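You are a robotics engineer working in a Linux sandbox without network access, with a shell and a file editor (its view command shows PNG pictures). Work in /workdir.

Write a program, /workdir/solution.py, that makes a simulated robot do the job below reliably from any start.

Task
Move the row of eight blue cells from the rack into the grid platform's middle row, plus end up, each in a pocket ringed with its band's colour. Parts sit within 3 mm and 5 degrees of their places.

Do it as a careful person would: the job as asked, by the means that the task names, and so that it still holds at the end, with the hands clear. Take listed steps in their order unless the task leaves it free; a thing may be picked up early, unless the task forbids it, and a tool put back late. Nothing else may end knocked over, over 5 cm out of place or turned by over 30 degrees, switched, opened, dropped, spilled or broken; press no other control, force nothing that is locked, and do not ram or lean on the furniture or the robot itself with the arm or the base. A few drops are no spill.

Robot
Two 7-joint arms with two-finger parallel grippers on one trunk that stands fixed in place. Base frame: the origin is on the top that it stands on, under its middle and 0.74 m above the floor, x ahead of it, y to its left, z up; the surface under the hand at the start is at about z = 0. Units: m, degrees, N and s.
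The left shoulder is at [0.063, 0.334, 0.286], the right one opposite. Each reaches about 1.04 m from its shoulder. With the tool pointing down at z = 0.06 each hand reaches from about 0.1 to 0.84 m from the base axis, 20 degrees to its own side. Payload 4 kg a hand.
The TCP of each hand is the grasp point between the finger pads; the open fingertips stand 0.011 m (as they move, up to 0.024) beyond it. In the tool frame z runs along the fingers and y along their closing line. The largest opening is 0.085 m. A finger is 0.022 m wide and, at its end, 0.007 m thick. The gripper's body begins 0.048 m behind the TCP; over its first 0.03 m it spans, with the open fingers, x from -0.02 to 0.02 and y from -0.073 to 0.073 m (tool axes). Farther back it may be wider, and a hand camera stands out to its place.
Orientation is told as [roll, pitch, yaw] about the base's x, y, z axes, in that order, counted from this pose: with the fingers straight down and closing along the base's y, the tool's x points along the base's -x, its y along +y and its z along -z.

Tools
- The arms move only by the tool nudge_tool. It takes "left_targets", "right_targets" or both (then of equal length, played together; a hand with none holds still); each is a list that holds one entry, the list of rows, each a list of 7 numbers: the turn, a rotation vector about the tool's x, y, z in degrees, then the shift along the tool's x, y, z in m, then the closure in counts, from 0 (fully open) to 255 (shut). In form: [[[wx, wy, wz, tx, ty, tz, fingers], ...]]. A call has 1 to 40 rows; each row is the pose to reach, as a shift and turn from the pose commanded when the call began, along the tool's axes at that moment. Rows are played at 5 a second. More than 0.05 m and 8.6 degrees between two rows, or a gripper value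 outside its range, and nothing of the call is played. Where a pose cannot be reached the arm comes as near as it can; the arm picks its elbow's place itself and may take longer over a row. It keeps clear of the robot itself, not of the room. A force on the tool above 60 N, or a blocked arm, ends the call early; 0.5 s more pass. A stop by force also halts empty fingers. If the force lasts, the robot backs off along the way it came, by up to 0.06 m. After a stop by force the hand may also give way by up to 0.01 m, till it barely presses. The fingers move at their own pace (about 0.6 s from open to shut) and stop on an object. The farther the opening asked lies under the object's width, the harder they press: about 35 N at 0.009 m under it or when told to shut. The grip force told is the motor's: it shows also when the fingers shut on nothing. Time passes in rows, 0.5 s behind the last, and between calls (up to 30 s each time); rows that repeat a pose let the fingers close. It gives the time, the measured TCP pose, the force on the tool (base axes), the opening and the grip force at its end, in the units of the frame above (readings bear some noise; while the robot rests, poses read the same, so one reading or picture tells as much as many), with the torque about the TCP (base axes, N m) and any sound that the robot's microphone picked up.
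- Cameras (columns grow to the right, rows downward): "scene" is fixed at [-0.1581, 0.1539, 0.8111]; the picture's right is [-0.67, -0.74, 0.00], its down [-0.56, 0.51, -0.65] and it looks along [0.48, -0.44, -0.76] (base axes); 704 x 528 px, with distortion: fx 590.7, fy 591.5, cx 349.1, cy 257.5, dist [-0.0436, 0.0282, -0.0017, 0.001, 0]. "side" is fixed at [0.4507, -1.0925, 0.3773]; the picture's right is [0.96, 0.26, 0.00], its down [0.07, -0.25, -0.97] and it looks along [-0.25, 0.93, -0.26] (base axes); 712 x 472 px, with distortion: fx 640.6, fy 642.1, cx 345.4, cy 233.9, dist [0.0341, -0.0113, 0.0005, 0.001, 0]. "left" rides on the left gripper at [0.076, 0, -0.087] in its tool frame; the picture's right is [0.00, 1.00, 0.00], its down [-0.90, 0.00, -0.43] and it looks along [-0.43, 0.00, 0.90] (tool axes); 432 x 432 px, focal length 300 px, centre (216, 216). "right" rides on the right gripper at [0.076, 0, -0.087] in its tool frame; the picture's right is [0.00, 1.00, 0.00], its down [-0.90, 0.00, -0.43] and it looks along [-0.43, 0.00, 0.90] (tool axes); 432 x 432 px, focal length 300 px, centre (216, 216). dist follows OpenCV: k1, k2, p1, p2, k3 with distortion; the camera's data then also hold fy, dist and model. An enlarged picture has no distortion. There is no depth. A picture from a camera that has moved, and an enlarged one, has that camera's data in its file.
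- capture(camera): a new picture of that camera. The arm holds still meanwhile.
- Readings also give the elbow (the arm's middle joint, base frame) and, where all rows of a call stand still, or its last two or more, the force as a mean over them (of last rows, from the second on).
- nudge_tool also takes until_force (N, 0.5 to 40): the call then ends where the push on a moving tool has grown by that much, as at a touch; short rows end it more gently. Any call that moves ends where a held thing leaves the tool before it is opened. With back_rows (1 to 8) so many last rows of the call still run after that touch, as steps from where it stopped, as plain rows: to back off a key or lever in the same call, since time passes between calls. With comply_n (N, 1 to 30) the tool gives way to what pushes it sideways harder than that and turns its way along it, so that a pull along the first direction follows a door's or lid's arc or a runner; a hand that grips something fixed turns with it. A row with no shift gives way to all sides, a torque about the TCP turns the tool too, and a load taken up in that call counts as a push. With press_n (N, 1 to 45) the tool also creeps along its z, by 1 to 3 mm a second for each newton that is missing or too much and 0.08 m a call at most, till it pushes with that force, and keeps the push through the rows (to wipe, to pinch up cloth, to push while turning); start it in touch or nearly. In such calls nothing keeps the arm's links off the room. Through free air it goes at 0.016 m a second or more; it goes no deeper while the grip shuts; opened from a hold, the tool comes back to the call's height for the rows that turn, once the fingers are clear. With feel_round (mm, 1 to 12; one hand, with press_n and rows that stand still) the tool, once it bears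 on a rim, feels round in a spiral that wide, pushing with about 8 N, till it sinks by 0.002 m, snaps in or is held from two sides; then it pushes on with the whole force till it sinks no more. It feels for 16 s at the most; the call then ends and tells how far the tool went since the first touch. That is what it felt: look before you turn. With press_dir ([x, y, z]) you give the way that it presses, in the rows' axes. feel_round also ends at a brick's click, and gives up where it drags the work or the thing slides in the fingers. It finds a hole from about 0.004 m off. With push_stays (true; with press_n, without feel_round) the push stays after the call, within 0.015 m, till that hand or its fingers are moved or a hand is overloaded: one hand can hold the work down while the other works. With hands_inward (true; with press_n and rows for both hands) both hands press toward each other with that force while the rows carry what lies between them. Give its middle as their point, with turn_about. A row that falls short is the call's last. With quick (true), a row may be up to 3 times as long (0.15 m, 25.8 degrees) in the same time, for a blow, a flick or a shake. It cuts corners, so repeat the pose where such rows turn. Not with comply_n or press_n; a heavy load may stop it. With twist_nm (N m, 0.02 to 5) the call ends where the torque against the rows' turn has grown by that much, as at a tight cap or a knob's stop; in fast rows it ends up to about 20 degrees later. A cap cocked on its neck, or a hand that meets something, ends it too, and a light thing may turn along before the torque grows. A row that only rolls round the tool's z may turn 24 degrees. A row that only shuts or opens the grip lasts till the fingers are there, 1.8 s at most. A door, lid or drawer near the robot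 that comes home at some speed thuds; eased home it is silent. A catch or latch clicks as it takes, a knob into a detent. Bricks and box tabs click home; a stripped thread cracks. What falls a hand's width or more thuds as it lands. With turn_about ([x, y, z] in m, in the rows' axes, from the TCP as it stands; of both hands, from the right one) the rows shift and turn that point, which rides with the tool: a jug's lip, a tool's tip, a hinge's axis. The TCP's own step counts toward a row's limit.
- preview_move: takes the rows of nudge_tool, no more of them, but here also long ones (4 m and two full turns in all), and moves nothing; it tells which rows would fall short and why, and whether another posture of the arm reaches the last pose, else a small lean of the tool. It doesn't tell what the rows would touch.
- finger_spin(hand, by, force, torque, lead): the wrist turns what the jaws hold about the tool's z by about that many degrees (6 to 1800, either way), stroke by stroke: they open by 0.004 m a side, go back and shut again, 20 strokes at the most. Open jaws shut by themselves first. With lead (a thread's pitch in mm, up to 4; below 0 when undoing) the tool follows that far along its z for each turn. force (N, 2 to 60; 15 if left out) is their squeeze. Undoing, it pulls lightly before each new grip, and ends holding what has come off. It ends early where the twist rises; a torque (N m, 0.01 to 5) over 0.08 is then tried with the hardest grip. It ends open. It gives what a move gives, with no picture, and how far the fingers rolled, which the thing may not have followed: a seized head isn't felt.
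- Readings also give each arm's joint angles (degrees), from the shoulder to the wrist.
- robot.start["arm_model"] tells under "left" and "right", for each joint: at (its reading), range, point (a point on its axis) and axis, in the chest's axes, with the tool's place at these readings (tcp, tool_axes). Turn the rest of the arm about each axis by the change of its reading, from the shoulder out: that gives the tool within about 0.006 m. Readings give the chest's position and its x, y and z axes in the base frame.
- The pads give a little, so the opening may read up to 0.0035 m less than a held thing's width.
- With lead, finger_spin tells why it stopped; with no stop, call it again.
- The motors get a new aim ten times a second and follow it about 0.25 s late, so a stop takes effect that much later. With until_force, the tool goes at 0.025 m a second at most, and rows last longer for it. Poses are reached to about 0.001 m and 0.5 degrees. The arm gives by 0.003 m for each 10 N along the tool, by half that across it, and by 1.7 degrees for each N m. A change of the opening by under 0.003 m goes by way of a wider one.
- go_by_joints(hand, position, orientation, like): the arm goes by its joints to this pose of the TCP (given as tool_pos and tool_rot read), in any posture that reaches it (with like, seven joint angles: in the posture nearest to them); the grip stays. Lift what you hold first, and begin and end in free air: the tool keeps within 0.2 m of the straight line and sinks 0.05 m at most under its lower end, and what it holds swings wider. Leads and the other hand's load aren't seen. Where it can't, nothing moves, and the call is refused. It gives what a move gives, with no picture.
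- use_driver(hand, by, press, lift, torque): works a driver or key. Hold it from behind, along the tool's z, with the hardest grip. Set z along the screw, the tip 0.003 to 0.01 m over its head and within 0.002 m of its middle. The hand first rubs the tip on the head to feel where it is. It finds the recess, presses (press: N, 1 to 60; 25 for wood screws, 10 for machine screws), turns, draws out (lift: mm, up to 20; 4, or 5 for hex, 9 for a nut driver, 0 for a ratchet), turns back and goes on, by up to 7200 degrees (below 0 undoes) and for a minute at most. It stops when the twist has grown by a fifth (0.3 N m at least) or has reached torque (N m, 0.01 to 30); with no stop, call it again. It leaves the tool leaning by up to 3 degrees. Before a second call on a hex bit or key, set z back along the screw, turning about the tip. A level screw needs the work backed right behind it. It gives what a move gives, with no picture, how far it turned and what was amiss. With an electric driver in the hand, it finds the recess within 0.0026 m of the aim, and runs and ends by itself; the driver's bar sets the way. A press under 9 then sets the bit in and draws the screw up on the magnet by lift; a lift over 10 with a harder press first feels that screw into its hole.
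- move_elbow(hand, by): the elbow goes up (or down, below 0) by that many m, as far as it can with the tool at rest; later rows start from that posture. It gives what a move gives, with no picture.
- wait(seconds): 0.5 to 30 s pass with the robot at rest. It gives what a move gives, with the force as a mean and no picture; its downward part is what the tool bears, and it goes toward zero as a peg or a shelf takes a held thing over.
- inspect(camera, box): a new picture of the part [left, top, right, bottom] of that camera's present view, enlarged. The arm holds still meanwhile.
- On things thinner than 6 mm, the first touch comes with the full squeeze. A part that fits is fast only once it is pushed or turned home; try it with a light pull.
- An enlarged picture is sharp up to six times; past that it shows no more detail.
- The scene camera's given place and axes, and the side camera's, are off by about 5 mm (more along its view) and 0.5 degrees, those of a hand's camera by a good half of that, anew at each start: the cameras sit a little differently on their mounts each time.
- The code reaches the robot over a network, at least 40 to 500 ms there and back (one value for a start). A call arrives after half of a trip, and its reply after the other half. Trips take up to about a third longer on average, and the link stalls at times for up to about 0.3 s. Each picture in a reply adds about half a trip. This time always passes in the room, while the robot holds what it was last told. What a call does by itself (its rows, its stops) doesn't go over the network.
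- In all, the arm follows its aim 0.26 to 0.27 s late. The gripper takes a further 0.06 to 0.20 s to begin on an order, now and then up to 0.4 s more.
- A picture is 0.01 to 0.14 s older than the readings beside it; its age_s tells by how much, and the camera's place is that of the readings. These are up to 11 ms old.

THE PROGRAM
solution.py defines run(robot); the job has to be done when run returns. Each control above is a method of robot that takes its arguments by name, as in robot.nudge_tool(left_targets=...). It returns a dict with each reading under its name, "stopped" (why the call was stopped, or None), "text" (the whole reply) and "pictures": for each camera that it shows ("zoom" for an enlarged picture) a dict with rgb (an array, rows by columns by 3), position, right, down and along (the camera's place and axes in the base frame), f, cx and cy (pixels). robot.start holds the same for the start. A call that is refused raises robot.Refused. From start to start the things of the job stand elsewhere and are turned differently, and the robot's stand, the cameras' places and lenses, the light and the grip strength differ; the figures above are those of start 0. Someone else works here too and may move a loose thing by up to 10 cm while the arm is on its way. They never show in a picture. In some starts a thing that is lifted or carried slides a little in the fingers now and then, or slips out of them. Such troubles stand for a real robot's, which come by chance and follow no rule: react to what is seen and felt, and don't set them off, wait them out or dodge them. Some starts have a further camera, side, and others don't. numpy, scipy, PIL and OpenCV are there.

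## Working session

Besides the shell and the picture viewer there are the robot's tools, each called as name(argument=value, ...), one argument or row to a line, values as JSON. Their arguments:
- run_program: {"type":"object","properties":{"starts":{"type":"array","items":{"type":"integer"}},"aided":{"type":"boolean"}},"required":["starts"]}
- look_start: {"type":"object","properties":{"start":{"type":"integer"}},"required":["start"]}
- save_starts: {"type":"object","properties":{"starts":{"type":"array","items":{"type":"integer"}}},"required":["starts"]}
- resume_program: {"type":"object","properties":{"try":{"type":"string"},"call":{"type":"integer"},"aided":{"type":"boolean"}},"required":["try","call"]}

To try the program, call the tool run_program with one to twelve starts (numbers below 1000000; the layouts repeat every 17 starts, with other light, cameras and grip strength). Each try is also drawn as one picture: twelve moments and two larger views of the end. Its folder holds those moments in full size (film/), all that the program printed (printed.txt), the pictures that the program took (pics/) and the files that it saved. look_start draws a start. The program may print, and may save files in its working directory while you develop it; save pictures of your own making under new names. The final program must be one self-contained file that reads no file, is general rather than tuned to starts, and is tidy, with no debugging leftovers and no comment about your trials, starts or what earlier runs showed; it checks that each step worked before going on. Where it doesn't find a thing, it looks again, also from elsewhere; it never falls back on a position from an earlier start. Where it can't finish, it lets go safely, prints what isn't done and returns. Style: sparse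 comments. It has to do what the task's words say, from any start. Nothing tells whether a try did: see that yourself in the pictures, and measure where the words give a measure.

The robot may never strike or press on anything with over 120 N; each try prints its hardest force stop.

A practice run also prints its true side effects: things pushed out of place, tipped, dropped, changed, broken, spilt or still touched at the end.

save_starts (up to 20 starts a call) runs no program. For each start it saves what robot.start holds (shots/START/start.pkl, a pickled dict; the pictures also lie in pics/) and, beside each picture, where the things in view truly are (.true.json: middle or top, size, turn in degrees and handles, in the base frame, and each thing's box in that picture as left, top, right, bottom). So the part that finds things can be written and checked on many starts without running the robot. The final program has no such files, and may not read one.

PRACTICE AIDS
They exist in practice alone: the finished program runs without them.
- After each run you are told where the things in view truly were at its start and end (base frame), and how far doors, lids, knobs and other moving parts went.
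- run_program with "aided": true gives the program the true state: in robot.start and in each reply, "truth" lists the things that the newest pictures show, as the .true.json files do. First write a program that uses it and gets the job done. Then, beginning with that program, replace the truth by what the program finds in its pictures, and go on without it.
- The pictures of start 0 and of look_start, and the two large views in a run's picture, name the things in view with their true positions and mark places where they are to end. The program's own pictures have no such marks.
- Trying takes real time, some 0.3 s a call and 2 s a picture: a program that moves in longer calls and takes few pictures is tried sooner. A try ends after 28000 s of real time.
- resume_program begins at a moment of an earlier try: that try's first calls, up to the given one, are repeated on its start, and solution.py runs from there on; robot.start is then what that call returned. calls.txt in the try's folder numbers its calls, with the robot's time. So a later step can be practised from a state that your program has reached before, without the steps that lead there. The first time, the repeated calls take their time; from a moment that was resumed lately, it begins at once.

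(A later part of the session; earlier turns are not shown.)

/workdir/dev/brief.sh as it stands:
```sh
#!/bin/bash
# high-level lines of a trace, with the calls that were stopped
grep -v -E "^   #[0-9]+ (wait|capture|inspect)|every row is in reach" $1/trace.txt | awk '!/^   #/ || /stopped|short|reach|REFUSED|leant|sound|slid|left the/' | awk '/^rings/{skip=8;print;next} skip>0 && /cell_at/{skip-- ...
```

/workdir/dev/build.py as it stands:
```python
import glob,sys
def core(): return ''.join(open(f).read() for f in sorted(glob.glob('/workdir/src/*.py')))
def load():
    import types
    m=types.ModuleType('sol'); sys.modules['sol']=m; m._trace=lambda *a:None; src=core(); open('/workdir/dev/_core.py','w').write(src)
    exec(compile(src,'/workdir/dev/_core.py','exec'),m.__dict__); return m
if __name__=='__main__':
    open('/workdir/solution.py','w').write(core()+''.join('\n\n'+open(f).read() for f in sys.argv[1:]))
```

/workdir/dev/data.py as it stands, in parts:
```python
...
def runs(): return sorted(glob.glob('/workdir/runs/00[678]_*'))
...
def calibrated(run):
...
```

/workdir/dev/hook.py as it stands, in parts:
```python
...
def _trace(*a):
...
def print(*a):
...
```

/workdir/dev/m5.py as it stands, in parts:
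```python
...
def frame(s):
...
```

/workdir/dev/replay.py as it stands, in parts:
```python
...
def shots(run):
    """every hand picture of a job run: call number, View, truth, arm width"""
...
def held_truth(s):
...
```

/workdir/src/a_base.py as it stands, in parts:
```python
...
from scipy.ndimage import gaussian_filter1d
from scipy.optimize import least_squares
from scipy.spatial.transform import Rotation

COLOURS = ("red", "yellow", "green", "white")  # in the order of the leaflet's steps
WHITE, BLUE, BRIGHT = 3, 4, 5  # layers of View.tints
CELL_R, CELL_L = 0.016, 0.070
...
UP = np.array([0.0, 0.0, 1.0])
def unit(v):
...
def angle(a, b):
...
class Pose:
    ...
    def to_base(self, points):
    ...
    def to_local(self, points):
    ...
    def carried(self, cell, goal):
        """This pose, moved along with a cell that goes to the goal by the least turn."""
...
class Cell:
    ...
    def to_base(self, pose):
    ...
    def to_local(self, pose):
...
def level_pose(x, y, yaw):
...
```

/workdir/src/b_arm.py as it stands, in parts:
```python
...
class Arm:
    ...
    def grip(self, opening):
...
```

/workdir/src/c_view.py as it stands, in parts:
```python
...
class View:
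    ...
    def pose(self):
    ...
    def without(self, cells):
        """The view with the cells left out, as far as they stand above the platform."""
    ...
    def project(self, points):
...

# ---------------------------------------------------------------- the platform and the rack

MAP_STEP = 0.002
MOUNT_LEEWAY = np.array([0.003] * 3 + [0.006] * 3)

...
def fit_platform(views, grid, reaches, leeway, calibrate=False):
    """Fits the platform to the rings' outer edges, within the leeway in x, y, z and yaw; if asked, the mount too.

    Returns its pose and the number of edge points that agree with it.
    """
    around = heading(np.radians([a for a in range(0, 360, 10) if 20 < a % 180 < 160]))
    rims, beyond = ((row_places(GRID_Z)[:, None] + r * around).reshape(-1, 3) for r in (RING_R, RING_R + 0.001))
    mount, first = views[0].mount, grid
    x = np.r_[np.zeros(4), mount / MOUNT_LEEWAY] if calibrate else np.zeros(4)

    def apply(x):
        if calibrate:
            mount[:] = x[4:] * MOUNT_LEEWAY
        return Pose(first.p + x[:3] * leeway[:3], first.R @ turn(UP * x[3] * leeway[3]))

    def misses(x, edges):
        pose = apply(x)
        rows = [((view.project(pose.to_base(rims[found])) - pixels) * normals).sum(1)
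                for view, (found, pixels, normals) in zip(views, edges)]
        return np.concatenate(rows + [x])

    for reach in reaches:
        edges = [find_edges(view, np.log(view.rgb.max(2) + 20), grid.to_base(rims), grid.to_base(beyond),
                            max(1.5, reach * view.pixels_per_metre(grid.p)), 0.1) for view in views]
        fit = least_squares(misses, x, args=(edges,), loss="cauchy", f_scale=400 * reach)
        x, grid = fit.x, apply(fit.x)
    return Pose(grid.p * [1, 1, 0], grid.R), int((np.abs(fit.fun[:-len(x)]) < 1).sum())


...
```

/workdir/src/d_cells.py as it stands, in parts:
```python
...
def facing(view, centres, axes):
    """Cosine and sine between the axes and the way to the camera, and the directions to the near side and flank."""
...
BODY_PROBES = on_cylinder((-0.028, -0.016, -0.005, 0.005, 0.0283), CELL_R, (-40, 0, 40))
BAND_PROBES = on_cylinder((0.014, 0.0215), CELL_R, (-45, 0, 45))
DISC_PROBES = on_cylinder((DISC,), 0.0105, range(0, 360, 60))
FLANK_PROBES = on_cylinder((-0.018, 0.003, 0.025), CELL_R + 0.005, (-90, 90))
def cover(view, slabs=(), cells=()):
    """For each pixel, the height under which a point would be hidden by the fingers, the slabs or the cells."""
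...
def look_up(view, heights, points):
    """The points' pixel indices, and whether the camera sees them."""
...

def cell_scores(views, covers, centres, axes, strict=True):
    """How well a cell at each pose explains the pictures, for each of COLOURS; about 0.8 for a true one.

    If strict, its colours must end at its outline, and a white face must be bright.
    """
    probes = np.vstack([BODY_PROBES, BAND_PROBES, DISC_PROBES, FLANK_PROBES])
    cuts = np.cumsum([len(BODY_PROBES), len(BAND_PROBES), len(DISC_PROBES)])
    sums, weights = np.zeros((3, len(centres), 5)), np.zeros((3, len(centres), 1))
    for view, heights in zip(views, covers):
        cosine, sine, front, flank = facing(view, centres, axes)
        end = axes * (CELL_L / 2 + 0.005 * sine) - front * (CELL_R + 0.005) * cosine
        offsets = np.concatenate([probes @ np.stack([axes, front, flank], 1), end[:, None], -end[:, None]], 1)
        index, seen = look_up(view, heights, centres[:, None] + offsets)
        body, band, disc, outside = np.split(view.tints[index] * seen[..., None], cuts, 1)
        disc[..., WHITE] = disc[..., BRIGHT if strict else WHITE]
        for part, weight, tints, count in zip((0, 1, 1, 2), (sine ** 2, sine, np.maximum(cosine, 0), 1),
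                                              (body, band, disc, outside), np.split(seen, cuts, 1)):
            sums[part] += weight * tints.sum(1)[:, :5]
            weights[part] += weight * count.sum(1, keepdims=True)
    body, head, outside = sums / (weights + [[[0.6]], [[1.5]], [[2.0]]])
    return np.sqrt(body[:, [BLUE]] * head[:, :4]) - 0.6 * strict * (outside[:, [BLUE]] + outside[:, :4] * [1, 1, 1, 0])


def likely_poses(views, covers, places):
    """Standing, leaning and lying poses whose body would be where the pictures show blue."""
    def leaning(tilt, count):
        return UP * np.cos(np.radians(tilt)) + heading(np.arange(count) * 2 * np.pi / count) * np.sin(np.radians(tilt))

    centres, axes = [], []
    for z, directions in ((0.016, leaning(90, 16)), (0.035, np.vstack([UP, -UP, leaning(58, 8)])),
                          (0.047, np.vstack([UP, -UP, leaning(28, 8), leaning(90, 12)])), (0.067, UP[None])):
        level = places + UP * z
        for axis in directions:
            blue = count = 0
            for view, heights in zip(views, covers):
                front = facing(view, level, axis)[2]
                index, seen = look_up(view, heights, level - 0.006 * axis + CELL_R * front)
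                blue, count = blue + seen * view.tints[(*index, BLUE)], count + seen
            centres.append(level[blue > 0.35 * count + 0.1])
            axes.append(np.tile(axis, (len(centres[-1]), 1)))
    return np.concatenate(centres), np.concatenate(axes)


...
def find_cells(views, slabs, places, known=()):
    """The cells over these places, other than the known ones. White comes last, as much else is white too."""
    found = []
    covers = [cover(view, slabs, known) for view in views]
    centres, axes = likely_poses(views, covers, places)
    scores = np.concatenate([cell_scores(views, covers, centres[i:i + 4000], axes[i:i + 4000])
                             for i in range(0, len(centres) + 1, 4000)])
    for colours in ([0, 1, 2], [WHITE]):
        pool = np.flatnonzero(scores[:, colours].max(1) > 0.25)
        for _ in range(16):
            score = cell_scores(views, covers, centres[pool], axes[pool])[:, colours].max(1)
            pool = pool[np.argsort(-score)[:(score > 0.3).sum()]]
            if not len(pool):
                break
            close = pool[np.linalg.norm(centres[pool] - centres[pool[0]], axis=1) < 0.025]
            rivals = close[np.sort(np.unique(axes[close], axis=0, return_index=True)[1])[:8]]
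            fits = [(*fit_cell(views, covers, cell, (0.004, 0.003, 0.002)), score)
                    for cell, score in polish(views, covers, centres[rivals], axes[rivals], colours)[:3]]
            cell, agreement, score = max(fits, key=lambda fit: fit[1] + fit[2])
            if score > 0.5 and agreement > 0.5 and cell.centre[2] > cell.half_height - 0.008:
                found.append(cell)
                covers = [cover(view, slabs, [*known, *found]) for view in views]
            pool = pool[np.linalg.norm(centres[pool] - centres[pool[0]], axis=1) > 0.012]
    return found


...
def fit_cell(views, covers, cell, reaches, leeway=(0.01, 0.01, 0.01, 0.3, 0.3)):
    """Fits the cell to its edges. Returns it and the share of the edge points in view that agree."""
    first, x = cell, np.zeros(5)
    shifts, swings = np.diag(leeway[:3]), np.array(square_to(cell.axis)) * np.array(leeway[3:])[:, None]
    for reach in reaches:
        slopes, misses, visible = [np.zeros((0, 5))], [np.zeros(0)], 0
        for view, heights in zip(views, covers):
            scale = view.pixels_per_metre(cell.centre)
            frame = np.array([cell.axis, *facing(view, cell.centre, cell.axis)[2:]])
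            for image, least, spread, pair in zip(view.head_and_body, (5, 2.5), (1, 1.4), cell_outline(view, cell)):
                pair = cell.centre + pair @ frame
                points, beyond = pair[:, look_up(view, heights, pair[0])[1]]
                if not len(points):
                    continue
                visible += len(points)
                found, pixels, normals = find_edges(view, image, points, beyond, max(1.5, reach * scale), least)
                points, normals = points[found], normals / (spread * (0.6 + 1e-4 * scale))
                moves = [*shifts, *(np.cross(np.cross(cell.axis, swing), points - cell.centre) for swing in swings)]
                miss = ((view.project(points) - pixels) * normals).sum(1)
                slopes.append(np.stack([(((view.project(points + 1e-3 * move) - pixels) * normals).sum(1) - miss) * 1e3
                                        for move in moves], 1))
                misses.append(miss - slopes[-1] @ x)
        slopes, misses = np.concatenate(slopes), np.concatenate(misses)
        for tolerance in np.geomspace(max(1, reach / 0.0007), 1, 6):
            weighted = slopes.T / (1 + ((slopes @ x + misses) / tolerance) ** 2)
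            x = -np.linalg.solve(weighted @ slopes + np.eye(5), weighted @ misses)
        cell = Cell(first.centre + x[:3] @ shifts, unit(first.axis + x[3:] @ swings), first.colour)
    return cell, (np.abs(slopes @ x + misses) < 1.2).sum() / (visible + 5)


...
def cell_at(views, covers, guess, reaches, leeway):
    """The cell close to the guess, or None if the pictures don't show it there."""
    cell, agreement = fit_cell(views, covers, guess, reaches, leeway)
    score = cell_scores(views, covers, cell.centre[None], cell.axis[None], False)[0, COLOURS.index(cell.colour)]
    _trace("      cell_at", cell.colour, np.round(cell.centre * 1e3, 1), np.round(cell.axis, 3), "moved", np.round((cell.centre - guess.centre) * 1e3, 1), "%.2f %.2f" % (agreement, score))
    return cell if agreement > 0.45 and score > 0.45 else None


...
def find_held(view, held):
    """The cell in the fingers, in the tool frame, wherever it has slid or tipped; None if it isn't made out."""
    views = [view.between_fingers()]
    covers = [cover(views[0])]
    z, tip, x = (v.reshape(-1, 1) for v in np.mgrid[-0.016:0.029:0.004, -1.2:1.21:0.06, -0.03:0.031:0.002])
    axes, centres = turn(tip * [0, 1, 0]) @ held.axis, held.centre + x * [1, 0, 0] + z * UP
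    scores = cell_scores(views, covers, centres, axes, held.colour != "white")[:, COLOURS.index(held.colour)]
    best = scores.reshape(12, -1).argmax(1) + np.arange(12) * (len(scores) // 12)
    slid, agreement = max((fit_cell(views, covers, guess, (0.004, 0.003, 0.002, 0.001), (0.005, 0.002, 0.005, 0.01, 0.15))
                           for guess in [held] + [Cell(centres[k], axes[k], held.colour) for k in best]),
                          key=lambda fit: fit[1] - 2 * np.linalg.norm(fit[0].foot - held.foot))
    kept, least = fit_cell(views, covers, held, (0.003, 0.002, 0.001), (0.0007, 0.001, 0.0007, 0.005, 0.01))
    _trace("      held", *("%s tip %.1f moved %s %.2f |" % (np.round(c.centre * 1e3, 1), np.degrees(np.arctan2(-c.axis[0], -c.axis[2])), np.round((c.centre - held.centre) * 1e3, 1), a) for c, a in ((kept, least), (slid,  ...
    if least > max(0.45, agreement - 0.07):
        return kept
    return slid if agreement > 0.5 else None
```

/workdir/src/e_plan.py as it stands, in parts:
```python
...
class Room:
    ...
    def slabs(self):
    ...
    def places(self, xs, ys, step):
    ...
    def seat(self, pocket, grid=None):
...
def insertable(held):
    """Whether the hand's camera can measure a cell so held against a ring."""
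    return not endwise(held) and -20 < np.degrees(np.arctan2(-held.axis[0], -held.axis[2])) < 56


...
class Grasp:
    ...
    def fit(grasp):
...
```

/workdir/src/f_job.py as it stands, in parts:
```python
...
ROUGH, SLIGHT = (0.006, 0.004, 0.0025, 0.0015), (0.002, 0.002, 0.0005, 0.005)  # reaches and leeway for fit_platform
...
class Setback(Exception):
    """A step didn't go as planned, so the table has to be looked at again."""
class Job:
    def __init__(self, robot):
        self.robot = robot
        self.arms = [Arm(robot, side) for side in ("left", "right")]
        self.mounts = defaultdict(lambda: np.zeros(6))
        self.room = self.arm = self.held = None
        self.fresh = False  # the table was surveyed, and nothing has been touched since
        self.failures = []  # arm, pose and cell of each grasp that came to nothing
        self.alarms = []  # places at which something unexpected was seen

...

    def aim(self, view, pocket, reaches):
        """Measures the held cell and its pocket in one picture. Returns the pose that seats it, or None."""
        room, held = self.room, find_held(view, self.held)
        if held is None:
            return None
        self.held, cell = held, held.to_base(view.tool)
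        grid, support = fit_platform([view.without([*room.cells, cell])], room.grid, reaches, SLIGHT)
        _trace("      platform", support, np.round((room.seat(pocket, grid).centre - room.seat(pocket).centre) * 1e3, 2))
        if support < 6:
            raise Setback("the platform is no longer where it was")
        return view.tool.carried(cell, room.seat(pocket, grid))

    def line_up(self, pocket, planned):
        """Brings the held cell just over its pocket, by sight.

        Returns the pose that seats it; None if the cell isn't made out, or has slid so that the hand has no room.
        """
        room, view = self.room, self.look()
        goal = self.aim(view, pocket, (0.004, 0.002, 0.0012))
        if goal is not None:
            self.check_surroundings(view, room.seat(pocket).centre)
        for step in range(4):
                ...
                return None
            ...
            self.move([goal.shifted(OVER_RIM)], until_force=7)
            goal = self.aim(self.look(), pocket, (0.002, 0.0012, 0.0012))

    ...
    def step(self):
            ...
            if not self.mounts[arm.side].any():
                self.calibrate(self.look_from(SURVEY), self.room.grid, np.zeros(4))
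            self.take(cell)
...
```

```bash
cd /workdir && python3 - <<'E'
def sub(f,a,b,n=1):
    s=open(f).read(); assert s.count(a)==n,(f,a,s.count(a)); open(f,'w').write(s.replace(a,b))
sub('src/a_base.py','from scipy.optimize import least_squares\n','')
f='src/c_view.py'
sub(f,'''

# ---------------------------------------------------------------- the platform and the rack
''','''

def robust_fit(slopes, misses, x, reach):
    """Least squares for x with a unit prior, heeding the far misses less and less."""
    for tolerance in np.geomspace(max(1, reach / 0.0007), 1, 6):
        weighted = slopes.T / (1 + ((slopes @ x + misses) / tolerance) ** 2)
        x = -np.linalg.solve(weighted @ slopes + np.eye(len(x)), weighted @ misses)
    return x


# ---------------------------------------------------------------- the platform and the rack
''')
sub(f,'''        rows = [((view.project(pose.to_base(rims[found])) - pixels) * normals).sum(1)
                for view, (found, pixels, normals) in zip(views, edges)]
        return np.concatenate(rows + [x])
''','''        return np.concatenate([((view.project(pose.to_base(rims[found])) - pixels) * normals).sum(1) / 0.6
                               for view, (found, pixels, normals) in zip(views, edges)])
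''')
sub(f,'''        fit = least_squares(misses, x, args=(edges,), loss="cauchy", f_scale=400 * reach)
        x, grid = fit.x, apply(fit.x)
    return Pose(grid.p * [1, 1, 0], grid.R), int((np.abs(fit.fun[:-len(x)]) < 1).sum())
''','''        miss = misses(x, edges)
        slopes = np.stack([(misses(x + step, edges) - miss) * 100 for step in np.eye(len(x)) / 100], 1)
        x = robust_fit(slopes, miss - slopes @ x, x, reach)
        grid = apply(x)
    return Pose(grid.p * [1, 1, 0], grid.R), int((np.abs(misses(x, edges)) < 1.6).sum())
''')
sub(f,'[0.003] * 3 + [0.006] * 3','[0.0005, 0.0005, 0.001] + [0.001] * 3')
f='src/d_cells.py'
sub(f,'''        for tolerance in np.geomspace(max(1, reach / 0.0007), 1, 6):
            weighted = slopes.T / (1 + ((slopes @ x + misses) / tolerance) ** 2)
            x = -np.linalg.solve(weighted @ slopes + np.eye(5), weighted @ misses)
''','''        x = robust_fit(slopes, misses, x, reach)
''')
s=open(f).read(); a=s.index('def cell_scores'); b=s.index('def likely_poses')
s=s[:a]+'''def cell_tints(views, covers, centres, axes, white):
    """The mean tints on the body, on the coloured parts and just outside a cell at each pose.

    white is the layer by which a white face is told.
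    """
    probes = np.vstack([BODY_PROBES, BAND_PROBES, DISC_PROBES, FLANK_PROBES])
    cuts = np.cumsum([len(BODY_PROBES), len(BAND_PROBES), len(DISC_PROBES)])
    sums, weights = np.zeros((3, len(centres), 5)), np.zeros((3, len(centres), 1))
    for view, heights in zip(views, covers):
        cosine, sine, front, flank = facing(view, centres, axes)
        end = axes * (CELL_L / 2 + 0.005 * sine) - front * (CELL_R + 0.005) * cosine
        offsets = np.concatenate([probes @ np.stack([axes, front, flank], 1), end[:, None], -end[:, None]], 1)
        index, seen = look_up(view, heights, centres[:, None] + offsets)
        body, band, disc, outside = np.split(view.tints[index] * seen[..., None], cuts, 1)
        disc[..., WHITE] = disc[..., white]
        for part, weight, tints, count in zip((0, 1, 1, 2), (sine ** 2, sine, np.maximum(cosine, 0), 1),
                                              (body, band, disc, outside), np.split(seen, cuts, 1)):
            sums[part] += weight * tints.sum(1)[:, :5]
            weights[part] += weight * count.sum(1, keepdims=True)
    return sums / (weights + [[[0.6]], [[1.5]], [[2.0]]])


def cell_scores(views, covers, centres, axes, white=BRIGHT):
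    """How well a cell at each pose explains the pictures, for each of COLOURS; about 0.8 for a true one."""
    body, head, outside = cell_tints(views, covers, centres, axes, white)
    return np.sqrt(body[:, [BLUE]] * head[:, :4]) - 0.6 * (outside[:, [BLUE]] + outside[:, :4] * [1, 1, 1, 0])


'''+s[b:]; open(f,'w').write(s)
sub(f,'''    score = cell_scores(views, covers, cell.centre[None], cell.axis[None], False)[0, COLOURS.index(cell.colour)]
''','''    score = cell_tints(views, covers, cell.centre[None], cell.axis[None], WHITE)[1, 0, COLOURS.index(cell.colour)]
''')
sub(f,'agreement > 0.45 and score > 0.45','agreement > 0.45 and score > 0.3')
sub(f,'held.colour != "white")','WHITE)')
sub('src/e_plan.py','held.axis[2])) < 56','held.axis[2])) < 43')
f='src/f_job.py'
sub(f,'np.zeros(4))','(0.001, 0.001, 0, 0.002))')
sub(f,'''            self.held = None
            raise Setback("the cell has slipped''','''            self.held = None
            self.arm.grip(self.arm.width + 0.005)
            raise Setback("the cell has slipped''')
sub(f,'''    def aim(self, view, pocket, reaches):''','''    def aim(self, view, pocket, close):''')
sub(f,'''        grid, support = fit_platform([view.without([*room.cells, cell])], room.grid, reaches, SLIGHT)
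''','''        reaches = (0.002 if close else 0.004, 0.002, 0.0012)
        grid, support = fit_platform([view.without([*room.cells, cell])], room.grid, reaches, SLIGHT)
''')
sub(f,'''        if support < 6:
            raise Setback("the platform is no longer where it was")
        return view.tool.carried(cell, room.seat(pocket, grid))
''','''        if support < 12 and not close:
            raise Setback("the platform is no longer where it was")
        return view.tool.carried(cell, room.seat(pocket, grid if support >= 12 else room.grid))
''')
sub(f,'pocket, (0.004, 0.002, 0.0012))','pocket, close=False)')
sub(f,'pocket, (0.002, 0.0012, 0.0012))','pocket, close=True)')
E
cd dev && cat > t_cal.py <<'E'
from replay import *
np.set_printoptions(precision=1,suppress=True)
for run in sys.argv[1:]:
  sh=shots('/workdir/runs/'+run); s=int(run.split('start')[-1]); o,u,v=frame(s); yaw=np.arctan2(u[1],u[0]); g0=S.level_pose(o[0]-.0015,o[1]-.001,yaw)
  for side in ('right','left'):
    L=[k for k in sh if sh[k].arm.side==side]
    if not L: continue
    cells={tuple(np.round(t['centre'],2)):S.Cell(np.array(t['centre']),S.UP,'') for k in L[:6] for t in sh[k].truth if abs(g0.to_local(np.array(t['centre']))[1])<.01}.values()
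    for lee in ([.003]*3+[.006]*3,[.001,.001,.002]+[.002]*3,[.0005,.0005,.001]+[.001]*3):
        S.MOUNT_LEEWAY[:]=lee; V=[view(sh[k]).without(cells) for k in L[:6]]; m=V[0].mount; m[:]=0; lw=(.001,.001,0,.002) if cells else (.01,.01,0,.02)
        g,n=S.fit_platform(V[:4],g0,S.ROUGH,lw,True); m4=m.copy(); g,n=S.fit_platform(V,g,S.ROUGH,lw,True)
        E=[]
        for k in L[6:]:
            x=sh[k]
            if x.arm.pose.p[2]>.2 or x.arm.width<.04: continue
            W=view(x); c=[t for t in x.truth if np.linalg.norm((np.array(t['centre'])-x.arm.pose.p)[:2])<.03 and t['tilt']<3 or side=='left' and t['tilt']>80]
            if not c: continue
            t=c[0]; ax=S.UP if t['tilt']<3 else S.unit(np.array([-.96,-.26,0]) if s%17==15 else np.array([-.94,-.34,0]))
            f,ag=S.fit_cell([W],[S.cover(W)],S.Cell(np.array(t['centre']),ax,''),(.005,.003,.002,.001),(.004,.004,.0005,.01,.01))
            if ag>.5: E.append((f.centre-t['centre']-(g.p-o))*1e3@x.arm.pose.R)
        print(run,side,n,(g.p-o)*1e3,m4*1e3,m*1e3,len(E),np.mean(E,0),np.std(E,0))
E
python3 t_cal.py 010_start15 010_start0
```

```text
010_start15 right 953 [-1.6 -0.8  0. ] [-2.5 -2.4  6.1 -5.1  0.8 -1.4] [-0.9 -1.5  5.4 -2.1 -2.8 -3.2] 15 [ 0.   0.1 -0.1] [0.7 0.3 0.4]
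010_start15 right 947 [-1.6 -0.8  0. ] [-1.9 -1.2  6.2 -2.  -0.4 -1.6] [-0.9 -1.5  5.4 -1.9 -2.7 -3.1] 15 [ 0.   0.  -0.1] [0.7 0.3 0.4]
010_start15 right 946 [-1.6 -0.7  0. ] [-1.5 -0.6  6.1 -0.5 -1.1 -1.4] [-1.  -1.3  5.4 -1.5 -2.5 -2.7] 15 [-0.1  0.  -0.1] [0.7 0.3 0.4]
010_start15 left 367 [-0.  -0.9  0. ] [-1.9 -6.7 -0.5 -2.1  5.2 -2. ] [-1.6 -4.3 -1.7  5.2  4.8 -2.2] 1 [ 0.9  1.9 -0.7] [0. 0. 0.]
010_start15 left 366 [-0.  -0.9  0. ] [-0.7 -4.5 -0.2  3.4  2.5 -2.5] [-1.4 -4.3 -1.9  4.6  4.  -2. ] 1 [ 0.7  2.1 -0.6] [0. 0. 0.]
010_start15 left 359 [-0.  -0.9  0. ] [-0.2 -3.6 -0.5  4.9  1.2 -1.5] [-1.  -4.1 -2.1  4.5  3.  -1.4] 1 [ 0.2  2.3 -0.3] [0. 0. 0.]
010_start0 right 935 [0.6 0.8 0. ] [-0.8 -4.   2.3  1.6  3.2  0.9] [-0.1 -3.4  1.7  3.6  1.6  0.3] 14 [-0.6 -0.2  0.2] [0.8 0.2 0.6]
010_start0 right 935 [0.6 0.8 0. ] [-0.4 -3.5  2.4  2.9  2.3  0.6] [-0.1 -3.4  1.7  3.6  1.6  0.3] 14 [-0.6 -0.1  0.2] [0.9 0.2 0.6]
010_start0 right 935 [0.6 0.7 0. ] [ 0.  -3.1  2.4  3.7  1.3  0.4] [-0.1 -3.4  1.7  3.5  1.5  0.3] 14 [-0.7 -0.1  0.2] [0.9 0.2 0.6]
010_start0 left 341 [-0.7  0.1  0. ] [-0.1 -1.9  2.2 -0.8 -4.9  3.1] [-0.1 -1.9  2.2 -0.8 -4.9  3.1] 0 nan nan
010_start0 left 351 [-0.7  0.1  0. ] [-0.2 -1.9  2.2 -0.7 -4.5  2.9] [-0.2 -1.9  2.2 -0.7 -4.5  2.8] 0 nan nan
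010_start0 left 350 [-0.7  0.1  0. ] [-0.4 -1.8  2.3 -0.6 -3.7  2.3] [-0.4 -1.8  2.3 -0.6 -3.7  2.2] 0 nan nan
numpy/_core/fromnumeric.py:3860: RuntimeWarning: Mean of empty slice.
  return _methods._mean(a, axis=axis, dtype=dtype,
numpy/_core/_methods.py:144: RuntimeWarning: invalid value encountered in scalar divide
  ret = ret.dtype.type(ret / rcount)
numpy/_core/_methods.py:222: RuntimeWarning: Degrees of freedom <= 0 for slice
  ret = _var(a, axis=axis, dtype=dtype, out=out, ddof=ddof,
numpy/_core/_methods.py:180: RuntimeWarning: invalid value encountered in divide
  arrmean = um.true_divide(arrmean, div, out=arrmean,
numpy/_core/_methods.py:214: RuntimeWarning: invalid value encountered in scalar divide
  ret = ret.dtype.type(ret / rcount)
```

```bash
cd /workdir && python3 dev/build.py dev/hook.py && cd dev && python3 t_held.py | tail -12
```

```text
12 False yellow tip 39 slid 1 [-1.19  0.73 -1.35  4.23  0.  ]
12 False yellow tip 39 slid 1 [-1.14  0.76 -1.36  4.23  0.  ]
23 False white tip 28 slid 1 [-2.16  0.41  0.5   0.08  0.  ]
23 False white tip 28 slid 1 [-2.15  0.41  0.49  0.1   0.  ]
34 False white tip 0 slid 0 [-1.81  0.9   0.    0.19  0.  ]
34 False white tip 0 slid 1 [-1.71  0.93  0.29 -0.15  0.  ]
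57 False green tip 11 slid 1 NONE
57 False green tip 11 slid 1 NONE
zoom 0 slid 0 big 0 18 [-0.4   0.41 -0.02 -0.11  0.  ] [0.72 0.44 0.44 0.4  0.  ]
zoom 0 slid 0 big 1 4 [-0.21  0.69 -0.53  1.42  0.  ] [0.73 0.25 0.66 1.92 0.  ]
zoom 0 slid 1 big 0 34 [-0.5   0.45  0.16 -0.19  0.  ] [0.75 0.53 0.45 0.48 0.  ]
zoom 0 slid 1 big 1 8 [-0.57  0.67 -0.38  1.44  0.  ] [1.16 0.25 0.76 1.83 0.  ]
```

run_program(
  starts=[1,3,4,6,7,13],
  aided=true,
)

```text
start 1: the program ran to its end; ended at 363 s after 244 calls; force stops 0; side effects: none; picture: runs/011_start1/film.png
truly, at the start (base frame, m): green-banded cell middle [0.43, 0.081, 0.044], turned 42.0 degrees; red-banded cell middle [0.265, 0.224, 0.035], turned -38.0 degrees; white-banded cell middle [0.184, 0.217, 0.035], turned -169.0 degrees; yellow-banded cell middle [0.344, 0.184, 0.035], turned 42.0 degrees; white-banded cell middle [0.078, 0.196, 0.035], turned -109.0 degrees; red-banded cell middle [0.538, 0.173, 0.035], turned 59.0 degrees; green-banded cell middle [0.348, 0.08, 0.044], turned 162.0 degrees; yellow-banded cell middle [0.259, 0.063, 0.047], turned -77.0 degrees; cell rack middle [0.3, 0.131, 0.02], turned -180.0 degrees; leaflet middle [0.415, -0.3, 0.133], turned -163.0 degrees
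truly, at the end (base frame, m): green-banded cell middle [0.278, -0.024, 0.047], turned -25.0 degrees; red-banded cell middle [0.41, -0.025, 0.047], turned -53.0 degrees; white-banded cell middle [0.146, -0.024, 0.047], turned -175.0 degrees; yellow-banded cell middle [0.322, -0.024, 0.047], turned -28.0 degrees; white-banded cell middle [0.19, -0.024, 0.047], turned -27.0 degrees; red-banded cell middle [0.453, -0.025, 0.047], turned 59.0 degrees; green-banded cell middle [0.234, -0.025, 0.047], turned 98.0 degrees; yellow-banded cell middle [0.366, -0.024, 0.047], turned -20.0 degrees; cell rack middle [0.3, 0.131, 0.02], turned -180.0 degrees; leaflet middle [0.415, -0.3, 0.133], turned -163.0 degrees
Done: all eight cells are in place.
real 499 cpu 50

start 3: the program ran to its end; ended at 483 s after 259 calls; force stops 0; side effects: none; picture: runs/011_start3/film.png
truly, at the start (base frame, m): green-banded cell middle [0.24, 0.212, 0.044], turned 65.0 degrees; red-banded cell middle [0.191, 0.346, 0.035], turned -153.0 degrees; white-banded cell middle [0.442, 0.422, 0.035], turned -1.0 degrees; yellow-banded cell middle [0.339, 0.504, 0.035], turned -73.0 degrees; white-banded cell middle [0.177, 0.116, 0.047], turned 114.0 degrees; red-banded cell middle [0.272, 0.402, 0.035], turned 118.0 degrees; green-banded cell middle [0.314, 0.263, 0.047], turned 36.0 degrees; yellow-banded cell middle [0.149, 0.306, 0.035], turned -41.0 degrees; leaflet middle [0.574, 0.04, 0.133], turned -140.0 degrees; cell rack middle [0.261, 0.304, 0.02], turned -135.0 degrees; red tape roll middle [0.269, -0.269, 0.007], turned -135.0 degrees
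truly, at the end (base frame, m): green-banded cell middle [0.324, 0.148, 0.047], turned -176.0 degrees; red-banded cell middle [0.449, 0.272, 0.047], turned 87.0 degrees; white-banded cell middle [0.294, 0.116, 0.047], turned 28.0 degrees; yellow-banded cell middle [0.417, 0.241, 0.047], turned -84.0 degrees; white-banded cell middle [0.262, 0.085, 0.047], turned 79.0 degrees; red-banded cell middle [0.48, 0.304, 0.047], turned 116.0 degrees; green-banded cell middle [0.355, 0.179, 0.047], turned 98.0 degrees; yellow-banded cell middle [0.387, 0.21, 0.047], turned -164.0 degrees; cell rack middle [0.261, 0.304, 0.02], turned -135.0 degrees; leaflet middle [0.574, 0.04, 0.133], turned -140.0 degrees
Done: all eight cells are in place.
real 585 cpu 48

start 4: the program ran to its end; ended at 372 s after 238 calls; force stops 0; side effects: none; picture: runs/011_start4/film.png
truly, at the start (base frame, m): green-banded cell middle [0.339, 0.43, 0.035], turned 89.0 degrees; red-banded cell middle [0.301, 0.358, 0.035], turned 59.0 degrees; white-banded cell middle [0.422, 0.298, 0.047], turned -97.0 degrees; yellow-banded cell middle [0.409, 0.472, 0.035], turned -37.0 degrees; white-banded cell middle [0.277, 0.179, 0.044], turned 59.0 degrees; red-banded cell middle [0.355, 0.256, 0.045], turned -129.0 degrees; green-banded cell middle [0.159, 0.196, 0.035], turned -23.0 degrees; yellow-banded cell middle [0.213, 0.309, 0.035], turned -117.0 degrees; leaflet middle [0.631, -0.037, 0.133], turned -124.0 degrees; cell rack middle [0.332, 0.304, 0.02], turned -135.0 degrees; red tape roll middle [0.339, -0.269, 0.007], turned -135.0 degrees
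truly, at the end (base frame, m): green-banded cell middle [0.426, 0.179, 0.047], turned 86.0 degrees; red-banded cell middle [0.551, 0.303, 0.047], turned 53.0 degrees; white-banded cell middle [0.365, 0.116, 0.047], turned -132.0 degrees; yellow-banded cell middle [0.488, 0.241, 0.047], turned 23.0 degrees; white-banded cell middle [0.333, 0.086, 0.047], turned -14.0 degrees; red-banded cell middle [0.52, 0.273, 0.047], turned 168.0 degrees; green-banded cell middle [0.396, 0.147, 0.047], turned -112.0 degrees; yellow-banded cell middle [0.458, 0.21, 0.047], turned 138.0 degrees; cell rack middle [0.332, 0.305, 0.02], turned -135.0 degrees; leaflet middle [0.631, -0.037, 0.133], turned -124.0 degrees; red tape roll middle [0.339, -0.269, 0.007], turned -135.0 degrees; green tape roll middle [0.371, -0.357, 0.007], turned -135.0 degrees
Done: all eight cells are in place.
real 506 cpu 45

start 6: the program ran to its end; ended at 379 s after 240 calls; force stops 0; side effects: none; picture: runs/011_start6/film.png
truly, at the start (base frame, m): green-banded cell middle [0.165, -0.131, 0.043], turned -39.0 degrees; red-banded cell middle [0.47, -0.27, 0.035], turned 76.0 degrees; white-banded cell middle [0.187, -0.261, 0.035], turned -143.0 degrees; yellow-banded cell middle [0.348, -0.109, 0.047], turned 56.0 degrees; white-banded cell middle [0.266, -0.131, 0.044], turned -81.0 degrees; red-banded cell middle [0.424, -0.13, 0.044], turned -16.0 degrees; green-banded cell middle [0.245, -0.268, 0.035], turned -161.0 degrees; yellow-banded cell middle [0.378, -0.278, 0.035], turned 68.0 degrees; cell rack middle [0.35, -0.181, 0.02], turned 0.0 degrees; leaflet middle [0.445, 0.217, 0.133], turned -2.0 degrees
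truly, at the end (base frame, m): green-banded cell middle [0.416, -0.025, 0.047], turned -154.0 degrees; red-banded cell middle [0.196, -0.026, 0.047], turned 74.0 degrees; white-banded cell middle [0.46, -0.025, 0.047], turned 169.0 degrees; yellow-banded cell middle [0.284, -0.026, 0.047], turned 89.0 degrees; white-banded cell middle [0.503, -0.025, 0.047], turned 175.0 degrees; red-banded cell middle [0.24, -0.025, 0.047], turned -88.0 degrees; green-banded cell middle [0.372, -0.025, 0.047], turned -159.0 degrees; yellow-banded cell middle [0.328, -0.026, 0.047], turned 68.0 degrees; cell rack middle [0.35, -0.181, 0.02], turned 0.0 degrees; leaflet middle [0.445, 0.217, 0.133], turned -2.0 degrees
Done: all eight cells are in place.
real 509 cpu 53

start 7: the program ran to its end; ended at 378 s after 253 calls; force stops 0; side effects: none; picture: runs/011_start7/film.png
truly, at the start (base frame, m): green-banded cell middle [0.611, 0.177, 0.035], turned -144.0 degrees; red-banded cell middle [0.548, 0.243, 0.035], turned -52.0 degrees; white-banded cell middle [0.177, 0.163, 0.035], turned 94.0 degrees; yellow-banded cell middle [0.479, 0.254, 0.035], turned 97.0 degrees; white-banded cell middle [0.347, 0.131, 0.044], turned -167.0 degrees; red-banded cell middle [0.421, 0.113, 0.047], turned -158.0 degrees; green-banded cell middle [0.229, 0.131, 0.043], turned -101.0 degrees; yellow-banded cell middle [0.16, 0.231, 0.035], turned 164.0 degrees; leaflet middle [0.464, -0.225, 0.133], turned -180.0 degrees; cell rack middle [0.4, 0.181, 0.02], turned 180.0 degrees
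truly, at the end (base frame, m): green-banded cell middle [0.378, 0.025, 0.047], turned -143.0 degrees; red-banded cell middle [0.51, 0.025, 0.047], turned -136.0 degrees; white-banded cell middle [0.29, 0.026, 0.047], turned 116.0 degrees; yellow-banded cell middle [0.465, 0.025, 0.047], turned 61.0 degrees; white-banded cell middle [0.246, 0.026, 0.047], turned 115.0 degrees; red-banded cell middle [0.554, 0.025, 0.047], turned -153.0 degrees; green-banded cell middle [0.335, 0.025, 0.047], turned -168.0 degrees; yellow-banded cell middle [0.421, 0.025, 0.047], turned 56.0 degrees; cell rack middle [0.4, 0.181, 0.02], turned 180.0 degrees; leaflet middle [0.464, -0.225, 0.133], turned -180.0 degrees
Done: all eight cells are in place.
real 507 cpu 54

start 13: the program ran to its end; ended at 461 s after 305 calls; force stops 0; side effects: none; picture: runs/011_start13/film.png
truly, at the start (base frame, m): green-banded cell middle [0.312, -0.39, 0.035], turned -157.0 degrees; red-banded cell middle [0.118, -0.162, 0.035], turned -50.0 degrees; white-banded cell middle [0.213, -0.267, 0.035], turned 75.0 degrees; yellow-banded cell middle [0.092, -0.051, 0.035], turned 47.0 degrees; white-banded cell middle [0.436, -0.411, 0.035], turned -95.0 degrees; red-banded cell middle [0.247, -0.149, 0.044], turned 110.0 degrees; green-banded cell middle [0.274, -0.337, 0.035], turned 54.0 degrees; yellow-banded cell middle [0.371, -0.342, 0.053], turned -31.0 degrees; leaflet middle [0.555, 0.119, 0.133], turned -56.0 degrees; cell rack middle [0.262, -0.233, 0.02], turned -45.0 degrees
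truly, at the end (base frame, m): green-banded cell middle [0.386, -0.139, 0.047], turned -129.0 degrees; red-banded cell middle [0.262, -0.015, 0.047], turned -27.0 degrees; white-banded cell middle [0.481, -0.233, 0.047], turned 8.0 degrees; yellow-banded cell middle [0.355, -0.108, 0.047], turned 24.0 degrees; white-banded cell middle [0.448, -0.201, 0.047], turned -34.0 degrees; red-banded cell middle [0.294, -0.045, 0.047], turned 23.0 degrees; green-banded cell middle [0.418, -0.171, 0.047], turned -16.0 degrees; yellow-banded cell middle [0.325, -0.077, 0.047], turned 5.0 degrees; cell rack middle [0.262, -0.233, 0.02], turned -45.0 degrees; leaflet middle [0.555, 0.119, 0.133], turned -56.0 degrees
Done: all eight cells are in place.
real 621 cpu 64
```

```bash
cd /workdir && cat > dev/stats.py <<'E'
import re,sys,glob,numpy as np
np.set_printoptions(precision=2,suppress=True,linewidth=200)
for run in sys.argv[1:]:
    L=open(run+'/trace.txt').read().split('\n'); T='\n'.join(L)
    ins=np.array([[float(v) for v in m.split()] for m in re.findall(r"^   in \[(.*?)\]",T,re.M)])
    held=re.findall(r"held .*? moved \[(.*?)\] ([\d.]+) \| .*? moved \[(.*?)\] ([\d.]+)",T)
    k=np.array([float(h[1]) for h in held]); s=np.array([float(h[3]) for h in held])
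    stray=[int(x) for x in re.findall(r"stray (\d+)",T)]
    hov=[l.split()[-2:] for i,l in enumerate(L) if 'cell_at' in l and any(x.startswith('take') for x in L[i-3:i])]
    conf=[l.split()[-2:] for i,l in enumerate(L) if 'cell_at' in l and any(x.startswith('   in') for x in L[i-5:i])]
    sup=[int(x) for x in re.findall(r"platform (\d+)",T)]
    print(run.split('/')[-1],'takes',T.count('\ntake'),'aside',T.count('\naside'),'in',len(ins),'max',np.abs(ins).max(0),'aims',T.count('   aim'),'held min %.2f slid %d'%(np.maximum(k,s).min(),(s>k+.07).sum()),'stray',max(stray),'hover',np.float32(hov).min(0),'conf',np.float32(conf).min(0),'sup',min(sup),'short',T.count('would fall short'),'joints',T.count(' go_by'),'stops',T.count("'stopped'"),'surveys',T.count('\nrack'),'caps',T.count('capture'))
E
python3 dev/stats.py runs/011_* runs/010_*; cd dev; cat > t_row.py <<'E'
from replay import *
for run in sys.argv[1:]:
    sh=shots(run); s=int(run.split('start')[-1]); o,u,v=frame(s); V=[view(sh[k]) for k in list(sh)[-4:]]
    g,n=S.fit_platform(V,S.level_pose(*o[:2],np.arctan2(u[1],u[0])),S.ROUGH,S.SLIGHT); d=types.SimpleNamespace(grid=g); t=time.time()
    F=S.find_cells(V,slabs(d),places(g)); print(s,len(F),'%.0fs'%(time.time()-t),' '.join('%s%s'%(c.colour[0],np.int32(np.round([*g.to_local(c.centre)*1e3,S.angle(c.axis,S.UP)]))) for c in sorted(F,key=lambda c:g.to_local(c.centre)[0])))
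E
python3 t_row.py ../runs/011_*
```

```text
011_start1 takes 8 aside 0 in 8 max [1.7 0.8 3.2] aims 23 held min 0.53 slid 1 stray 0 hover [0.77 0.84] conf [0.6  0.78] sup 0 short 0 joints 2 stops 0 surveys 2 caps 49
011_start13 takes 9 aside 1 in 8 max [1.  1.5 1.4] aims 24 held min 0.41 slid 1 stray 0 hover [0.72 0.71] conf [0.67 0.73] sup 29 short 0 joints 0 stops 0 surveys 3 caps 63
011_start3 takes 9 aside 1 in 8 max [0.8 1.  1. ] aims 19 held min 0.67 slid 1 stray 0 hover [0.76 0.69] conf [0.76 0.7 ] sup 16 short 0 joints 0 stops 1 surveys 3 caps 51
011_start4 takes 8 aside 0 in 8 max [0.9 0.6 3.2] aims 23 held min 0.64 slid 6 stray 0 hover [0.79 0.83] conf [0.75 0.8 ] sup 17 short 0 joints 0 stops 0 surveys 2 caps 49
011_start6 takes 9 aside 0 in 8 max [1.7 0.9 3.9] aims 23 held min 0.56 slid 3 stray 0 hover [0.73 0.66] conf [0.71 0.8 ] sup 33 short 0 joints 0 stops 0 surveys 2 caps 50
011_start7 takes 8 aside 0 in 8 max [1.6 0.7 1.5] aims 26 held min 0.61 slid 3 stray 0 hover [0.72 0.83] conf [0.68 0.79] sup 6 short 0 joints 2 stops 0 surveys 2 caps 52
010_start0 takes 10 aside 2 in 8 max [0.9 1.1 2. ] aims 26 held min 0.41 slid 6 stray 0 hover [0.62 0.71] conf [0.62 0.48] sup 16 short 0 joints 0 stops 2 surveys 4 caps 69
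010_start15 takes 13 aside 2 in 8 max [0.8 0.6 1.5] aims 18 held min 0.51 slid 2 stray 0 hover [0.59 0.07] conf [0.67 0.55] sup 4 short 0 joints 3 stops 3 surveys 8 caps 82
1 7 3s r[-155    0   48    2] r[-110   -1   47    2] y[-21   0  48   2] g[23 -1 47  1] g[66  0 47  0] w[109  -1  48   1] w[154  -1  47   0]
13 4 3s y[-22   0  47   1] g[22  0 47  0] w[109  -1  47   1] w[155  -1  47   2]
3 5 3s r[-155   -1   47    2] y[-21   0  47   2] g[66  0 47  1] w[110   0  48   1] w[154   0  48   1]
4 6 3s r[-155   -1   48    2] y[-21   0  48   2] g[21  0 47  3] g[66  1 47  0] w[109   0  48   2] w[153   0  47   1]
6 5 3s y[-65   0  47   1] g[22  0 47  0] g[65  1 47  1] w[110   0  48   1] w[154  -1  47   2]
7 6 3s r[-154    0   47    1] y[-21   0  47   1] g[22  0 47  0] g[65  0 47  0] w[109  -1  48   1] w[153  -1  48   0]
```

```bash
cd /workdir/dev && cat > t_fp.py <<'E'
from replay import *
import pickle
sets=[]
for run in sorted(glob.glob('/workdir/runs/01[01]_*')):
    sh=shots(run); s=int(run.split('start')[-1]); o,u,v=frame(s); K=list(sh)
    for ks in (K[:4],K[-4:]):
        V=[view(sh[k]) for k in ks]; g,n=S.fit_platform(V,S.level_pose(*o[:2],np.arctan2(u[1],u[0])),S.ROUGH,S.SLIGHT)
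        T={tuple(np.round(t['centre'],2)):t for k in ks for t in sh[k].truth}.values()
        sets.append((s,V,g,[(t['name'].split('-')[0],np.array(t['centre'])+g.p-o,t['tilt']) for t in T]))
for run in runs():
    d=calibrated(run); sets.append((d.s,d.V[:4],d.grid,[(t['name'].split('-')[0],np.array(t['centre'])+d.grid.p-d.frame[0],t['tilt']) for t in d.cells]))
log=[]; S._trace=lambda *a:log.append(a)
for s,V,g,T in sets:
    log.clear(); t=time.time(); F=S.find_cells(V,slabs(types.SimpleNamespace(grid=g)),places(g)); t=time.time()-t
    ok=lambda c:any(n==c.colour and np.linalg.norm(p-c.centre)<.006 and abs(S.angle(c.axis,S.UP)-tl)<10 for n,p,tl in T)
    print(s,'%.0fs'%t,sum(map(ok,F)),'/',len(F),'T:',' '.join('%s%d/%d'%(c.colour[0],100*sc,100*ag) for _,c,sc,ag in log if ok(c) and (sc<.55 or ag<.55)),' F:',' '.join('%s%d/%d'%(c.colour[0],100*sc,100*ag) for _,c,sc,ag in log if not ok(c) and ag>.38),flush=True)
E
cd .. && python3 - <<'E'
def sub(f,a,b,n=1):
    s=open(f).read(); assert s.count(a)==n,(f,a,s.count(a)); open(f,'w').write(s.replace(a,b))
f='src/d_cells.py'
sub(f,'''            if score > 0.5 and agreement > 0.5 and''','''            _trace("      found", cell, score, agreement)
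            if score + agreement > 1.05 and agreement > 0.5 and''')
sub(f,"(0.067, UP[None])","(0.054, UP[None]),\n                          (0.067, UP[None])")
E
cd dev; python3 t_fp.py
```

```text
0 6s 8 / 8 T:   F: 
0 5s 6 / 6 T: r52/72  F: w59/43
15 6s 8 / 8 T:   F: 
15 3s 5 / 5 T:   F: 
1 6s 8 / 8 T:   F: 
1 4s 7 / 7 T:   F: 
13 5s 8 / 8 T:   F: 
13 3s 4 / 4 T:   F: 
3 5s 8 / 8 T:   F: 
3 3s 5 / 5 T:   F: 
4 6s 8 / 8 T:   F: y43/47 y45/40 y43/47 y43/47
4 3s 6 / 6 T:   F: 
6 8s 8 / 8 T:   F: y58/38 y58/38
6 3s 5 / 5 T: y53/72  F: 
7 5s 8 / 8 T:   F: 
7 3s 6 / 6 T:   F: 
0 6s 8 / 8 T:   F: 
15 5s 8 / 8 T:   F: 
7 5s 8 / 8 T:   F: 
18 5s 8 / 8 T:   F: 
19 7s 8 / 8 T:   F: g64/38
20 5s 8 / 8 T:   F: 
21 7s 8 / 8 T:   F: 
22 4s 8 / 8 T:   F: 
23 8s 8 / 8 T:   F: y65/38 y65/38 y65/38 y65/38
25 6s 8 / 8 T:   F: 
17 6s 8 / 8 T:   F: 
26 6s 8 / 8 T:   F: g32/44 g32/44
30 5s 8 / 8 T:   F: 
31 5s 8 / 8 T:   F: 
```

```bash
cd /workdir && cat > dev/t_ins.py <<'E'
# true offset and tilt of the held cell at the last picture before it goes in, and what the fit said
from replay import *
np.set_printoptions(precision=1,suppress=True)
for run in sys.argv[1:]:
    sh=shots(run); s=int(run.split('start')[-1]); o,u,v=frame(s); L=open(run+'/trace.txt').read().split('\n'); n=None; out=[]; first=None
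    for l in L:
        m=re.match(r"   #(\d+) capture",l)
        if m: n=int(m[1])
        if l.startswith('take'): first=None; aims=0; tk=l
        if l.startswith('      held'): h=l; first=first or l
        if l.startswith('   aim'): aims+=1; k=int(l.split()[1])
        if l.startswith('   in'):
            t=held_truth(sh[n])
            if not t: continue
            up=sh[n].arm.pose.R.T@S.UP; e=(np.array(t['centre'])-o-(k-3.5)*.044*u)*1e3; tips=re.findall(r'tip ([-\d.]+) moved .*?\] ([\d.]+)',h)
            if t['tilt']>1.5 or np.hypot(*e[:2])>2 or abs(float(l.split(']')[0].split()[-1]))>2.5: print(s,n,tk.split()[2],'aims',aims,'tool %.0f'%np.degrees(np.arctan2(-up[0],-up[2])),'tilt',t['tilt'],e[:2]@sh[n].arm.pose.R[:2,:2],tips,l.strip())
E
cd dev; python3 t_ins.py ../runs/01[01]_*; cd ..; bash dev/brief.sh runs/011_start4 | grep -A12 "^take right red\|^take left red" | cut -c1-200 | head -30
```

```text
0 74 red aims 4 tool 32 tilt 2 [ 1.  -0.3] [('32.0', '0.63'), ('34.1', '0.69')] in [-0.3 -0.8  0.5] [1.9, 0.5, -0.9]
0 264 green aims 3 tool 56 tilt 4 [0.7 0. ] [('55.6', '0.72'), ('56.2', '0.72')] in [ 0.9 -1.1  1.3] [0.8, -2.1, 2.7]
1 73 red aims 3 tool 20 tilt 1 [-0.  1.] [('19.6', '0.64'), ('19.9', '0.61')] in [-0.7 -0.5  3.2] [1.6, 2.0, -0.3]
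13 66 red aims 4 tool 34 tilt 4 [ 2.8 -0.9] [('34.0', '0.61'), ('33.5', '0.64')] in [ 0.1 -1.5  1.3] [0.2, -2.0, -1.9]
13 87 red aims 2 tool 37 tilt 2 [0.3 0.2] [('37.2', '0.66'), ('37.5', '0.69')] in [0.1 0.6 0.6] [-0.6, -0.1, -0.9]
3 111 yellow aims 2 tool 37 tilt 1 [-1.8  0.3] [('36.7', '0.84'), ('36.5', '0.86')] in [-0.  -0.6  0.9] [0.0, -0.2, 1.6]
3 235 white aims 2 tool 10 tilt 0 [-1.2 -2. ] [('10.0', '0.80'), ('10.0', '0.80')] in [-0.3  0.1  1. ] [0.1, -0.2, -1.7]
4 168 green aims 3 tool 36 tilt 6 [2.7 0.3] [('35.0', '0.57'), ('35.2', '0.80')] in [0.7 0.3 3.2] [0.8, 3.2, 6.1]
6 116 yellow aims 2 tool 11 tilt 0 [-2. -1.] [('10.0', '0.83'), ('9.9', '0.86')] in [ 0.2 -0.5  0.6] [-0.5, -0.3, -0.5]
6 168 green aims 3 tool 40 tilt 6 [ 3.8 -0.8] [('40.6', '0.60'), ('38.7', '0.59')] in [-1.7  0.6  3.9] [-2.1, -0.6, 5.0]
7 204 white aims 3 tool 20 tilt 0 [1.9 2. ] [('20.0', '0.64'), ('19.8', '0.61')] in [-1.1  0.7  0.4] [-0.6, 0.0, -0.1]
take left red [302. 359.  35.] cost 0.5 True [-0.34 -0.   -0.94] 0.056
      cell_at red [300.9 359.   35.2] [-0.003  0.004  1.   ] moved [-0.7  0.4  0.2] 0.87 0.85
      stray 0
      held [ 5.9 -0.8 16.9] tip 20.3 moved [ 0.  -0.8 -1. ] 0.76 | [ 5.8 -0.8 17.2] tip 20.8 moved [-0.1 -0.8 -0.6] 0.87 |
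      platform 94 [-0.6   0.54  0.  ]
      stray 0
   aim 0 [   0.12   -0.2  -101.94] 0.55
      held [ 5.6 -0.4 17.3] tip 20.7 moved [-0.2  0.4  0.1] 0.73 | [ 5.  -0.4 18.2] tip 21.4 moved [-0.7  0.4  1. ] 0.83 |
      platform 59 [-0.64  0.49  0.  ]
   aim 0 [  1.48   0.15 -25.79] 0.61
      held [ 5.4 -0.5 17.9] tip 21.0 moved [ 0.3 -0.1 -0.3] 0.70 | [ 5.1 -0.5 18.2] tip 21.2 moved [ 0.1 -0.1  0. ] 0.84 |
      platform 59 [-0.65  0.63  0.  ]
   aim 0 [ -0.83   0.74 -24.63] 0.27
--
take left red [354. 257.  44.] cost 2.5 True [-0.6 -0.  -0.8] 0.056
      cell_at red [353.9 257.3  44.5] [-0.418  0.415  0.808] moved [-0.1 -0.   0.3] 0.83 0.85
      stray 0
      held [ 6.8  0.2 29.9] tip 36.9 moved [-0.3  0.2  0.9] 0.69 | [ 6.3  0.2 30.9] tip 37.7 moved [-0.8  0.2  1.8] 0.74 |
      platform 51 [0.43 1.41 0.  ]
      stray 0
   aim 1 [  1.51   1.98 -99.8 ] 0.21
      held [ 6.8  0.4 29.6] tip 37.3 moved [ 0.1  0.3 -0.3] 0.66 | [ 6.3  0.3 31.2] tip 39.0 moved [-0.5  0.1  1.3] 0.69 |
      platform 55 [0.22 1.13 0.  ]
   aim 1 [ -1.36  -1.26 -25.11] 0.55
      held [ 6.6  0.2 29.7] tip 37.5 moved [-0.2 -0.3  0. ] 0.67 | [ 5.9  0.4 31.4] tip 39.2 moved [-0.9 -0.1  1.8] 0.57 |
      platform 55 [ 0.46  1.28 -0.  ]
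   aim 1 [  0.33   0.2  -25.85] 0.24
```

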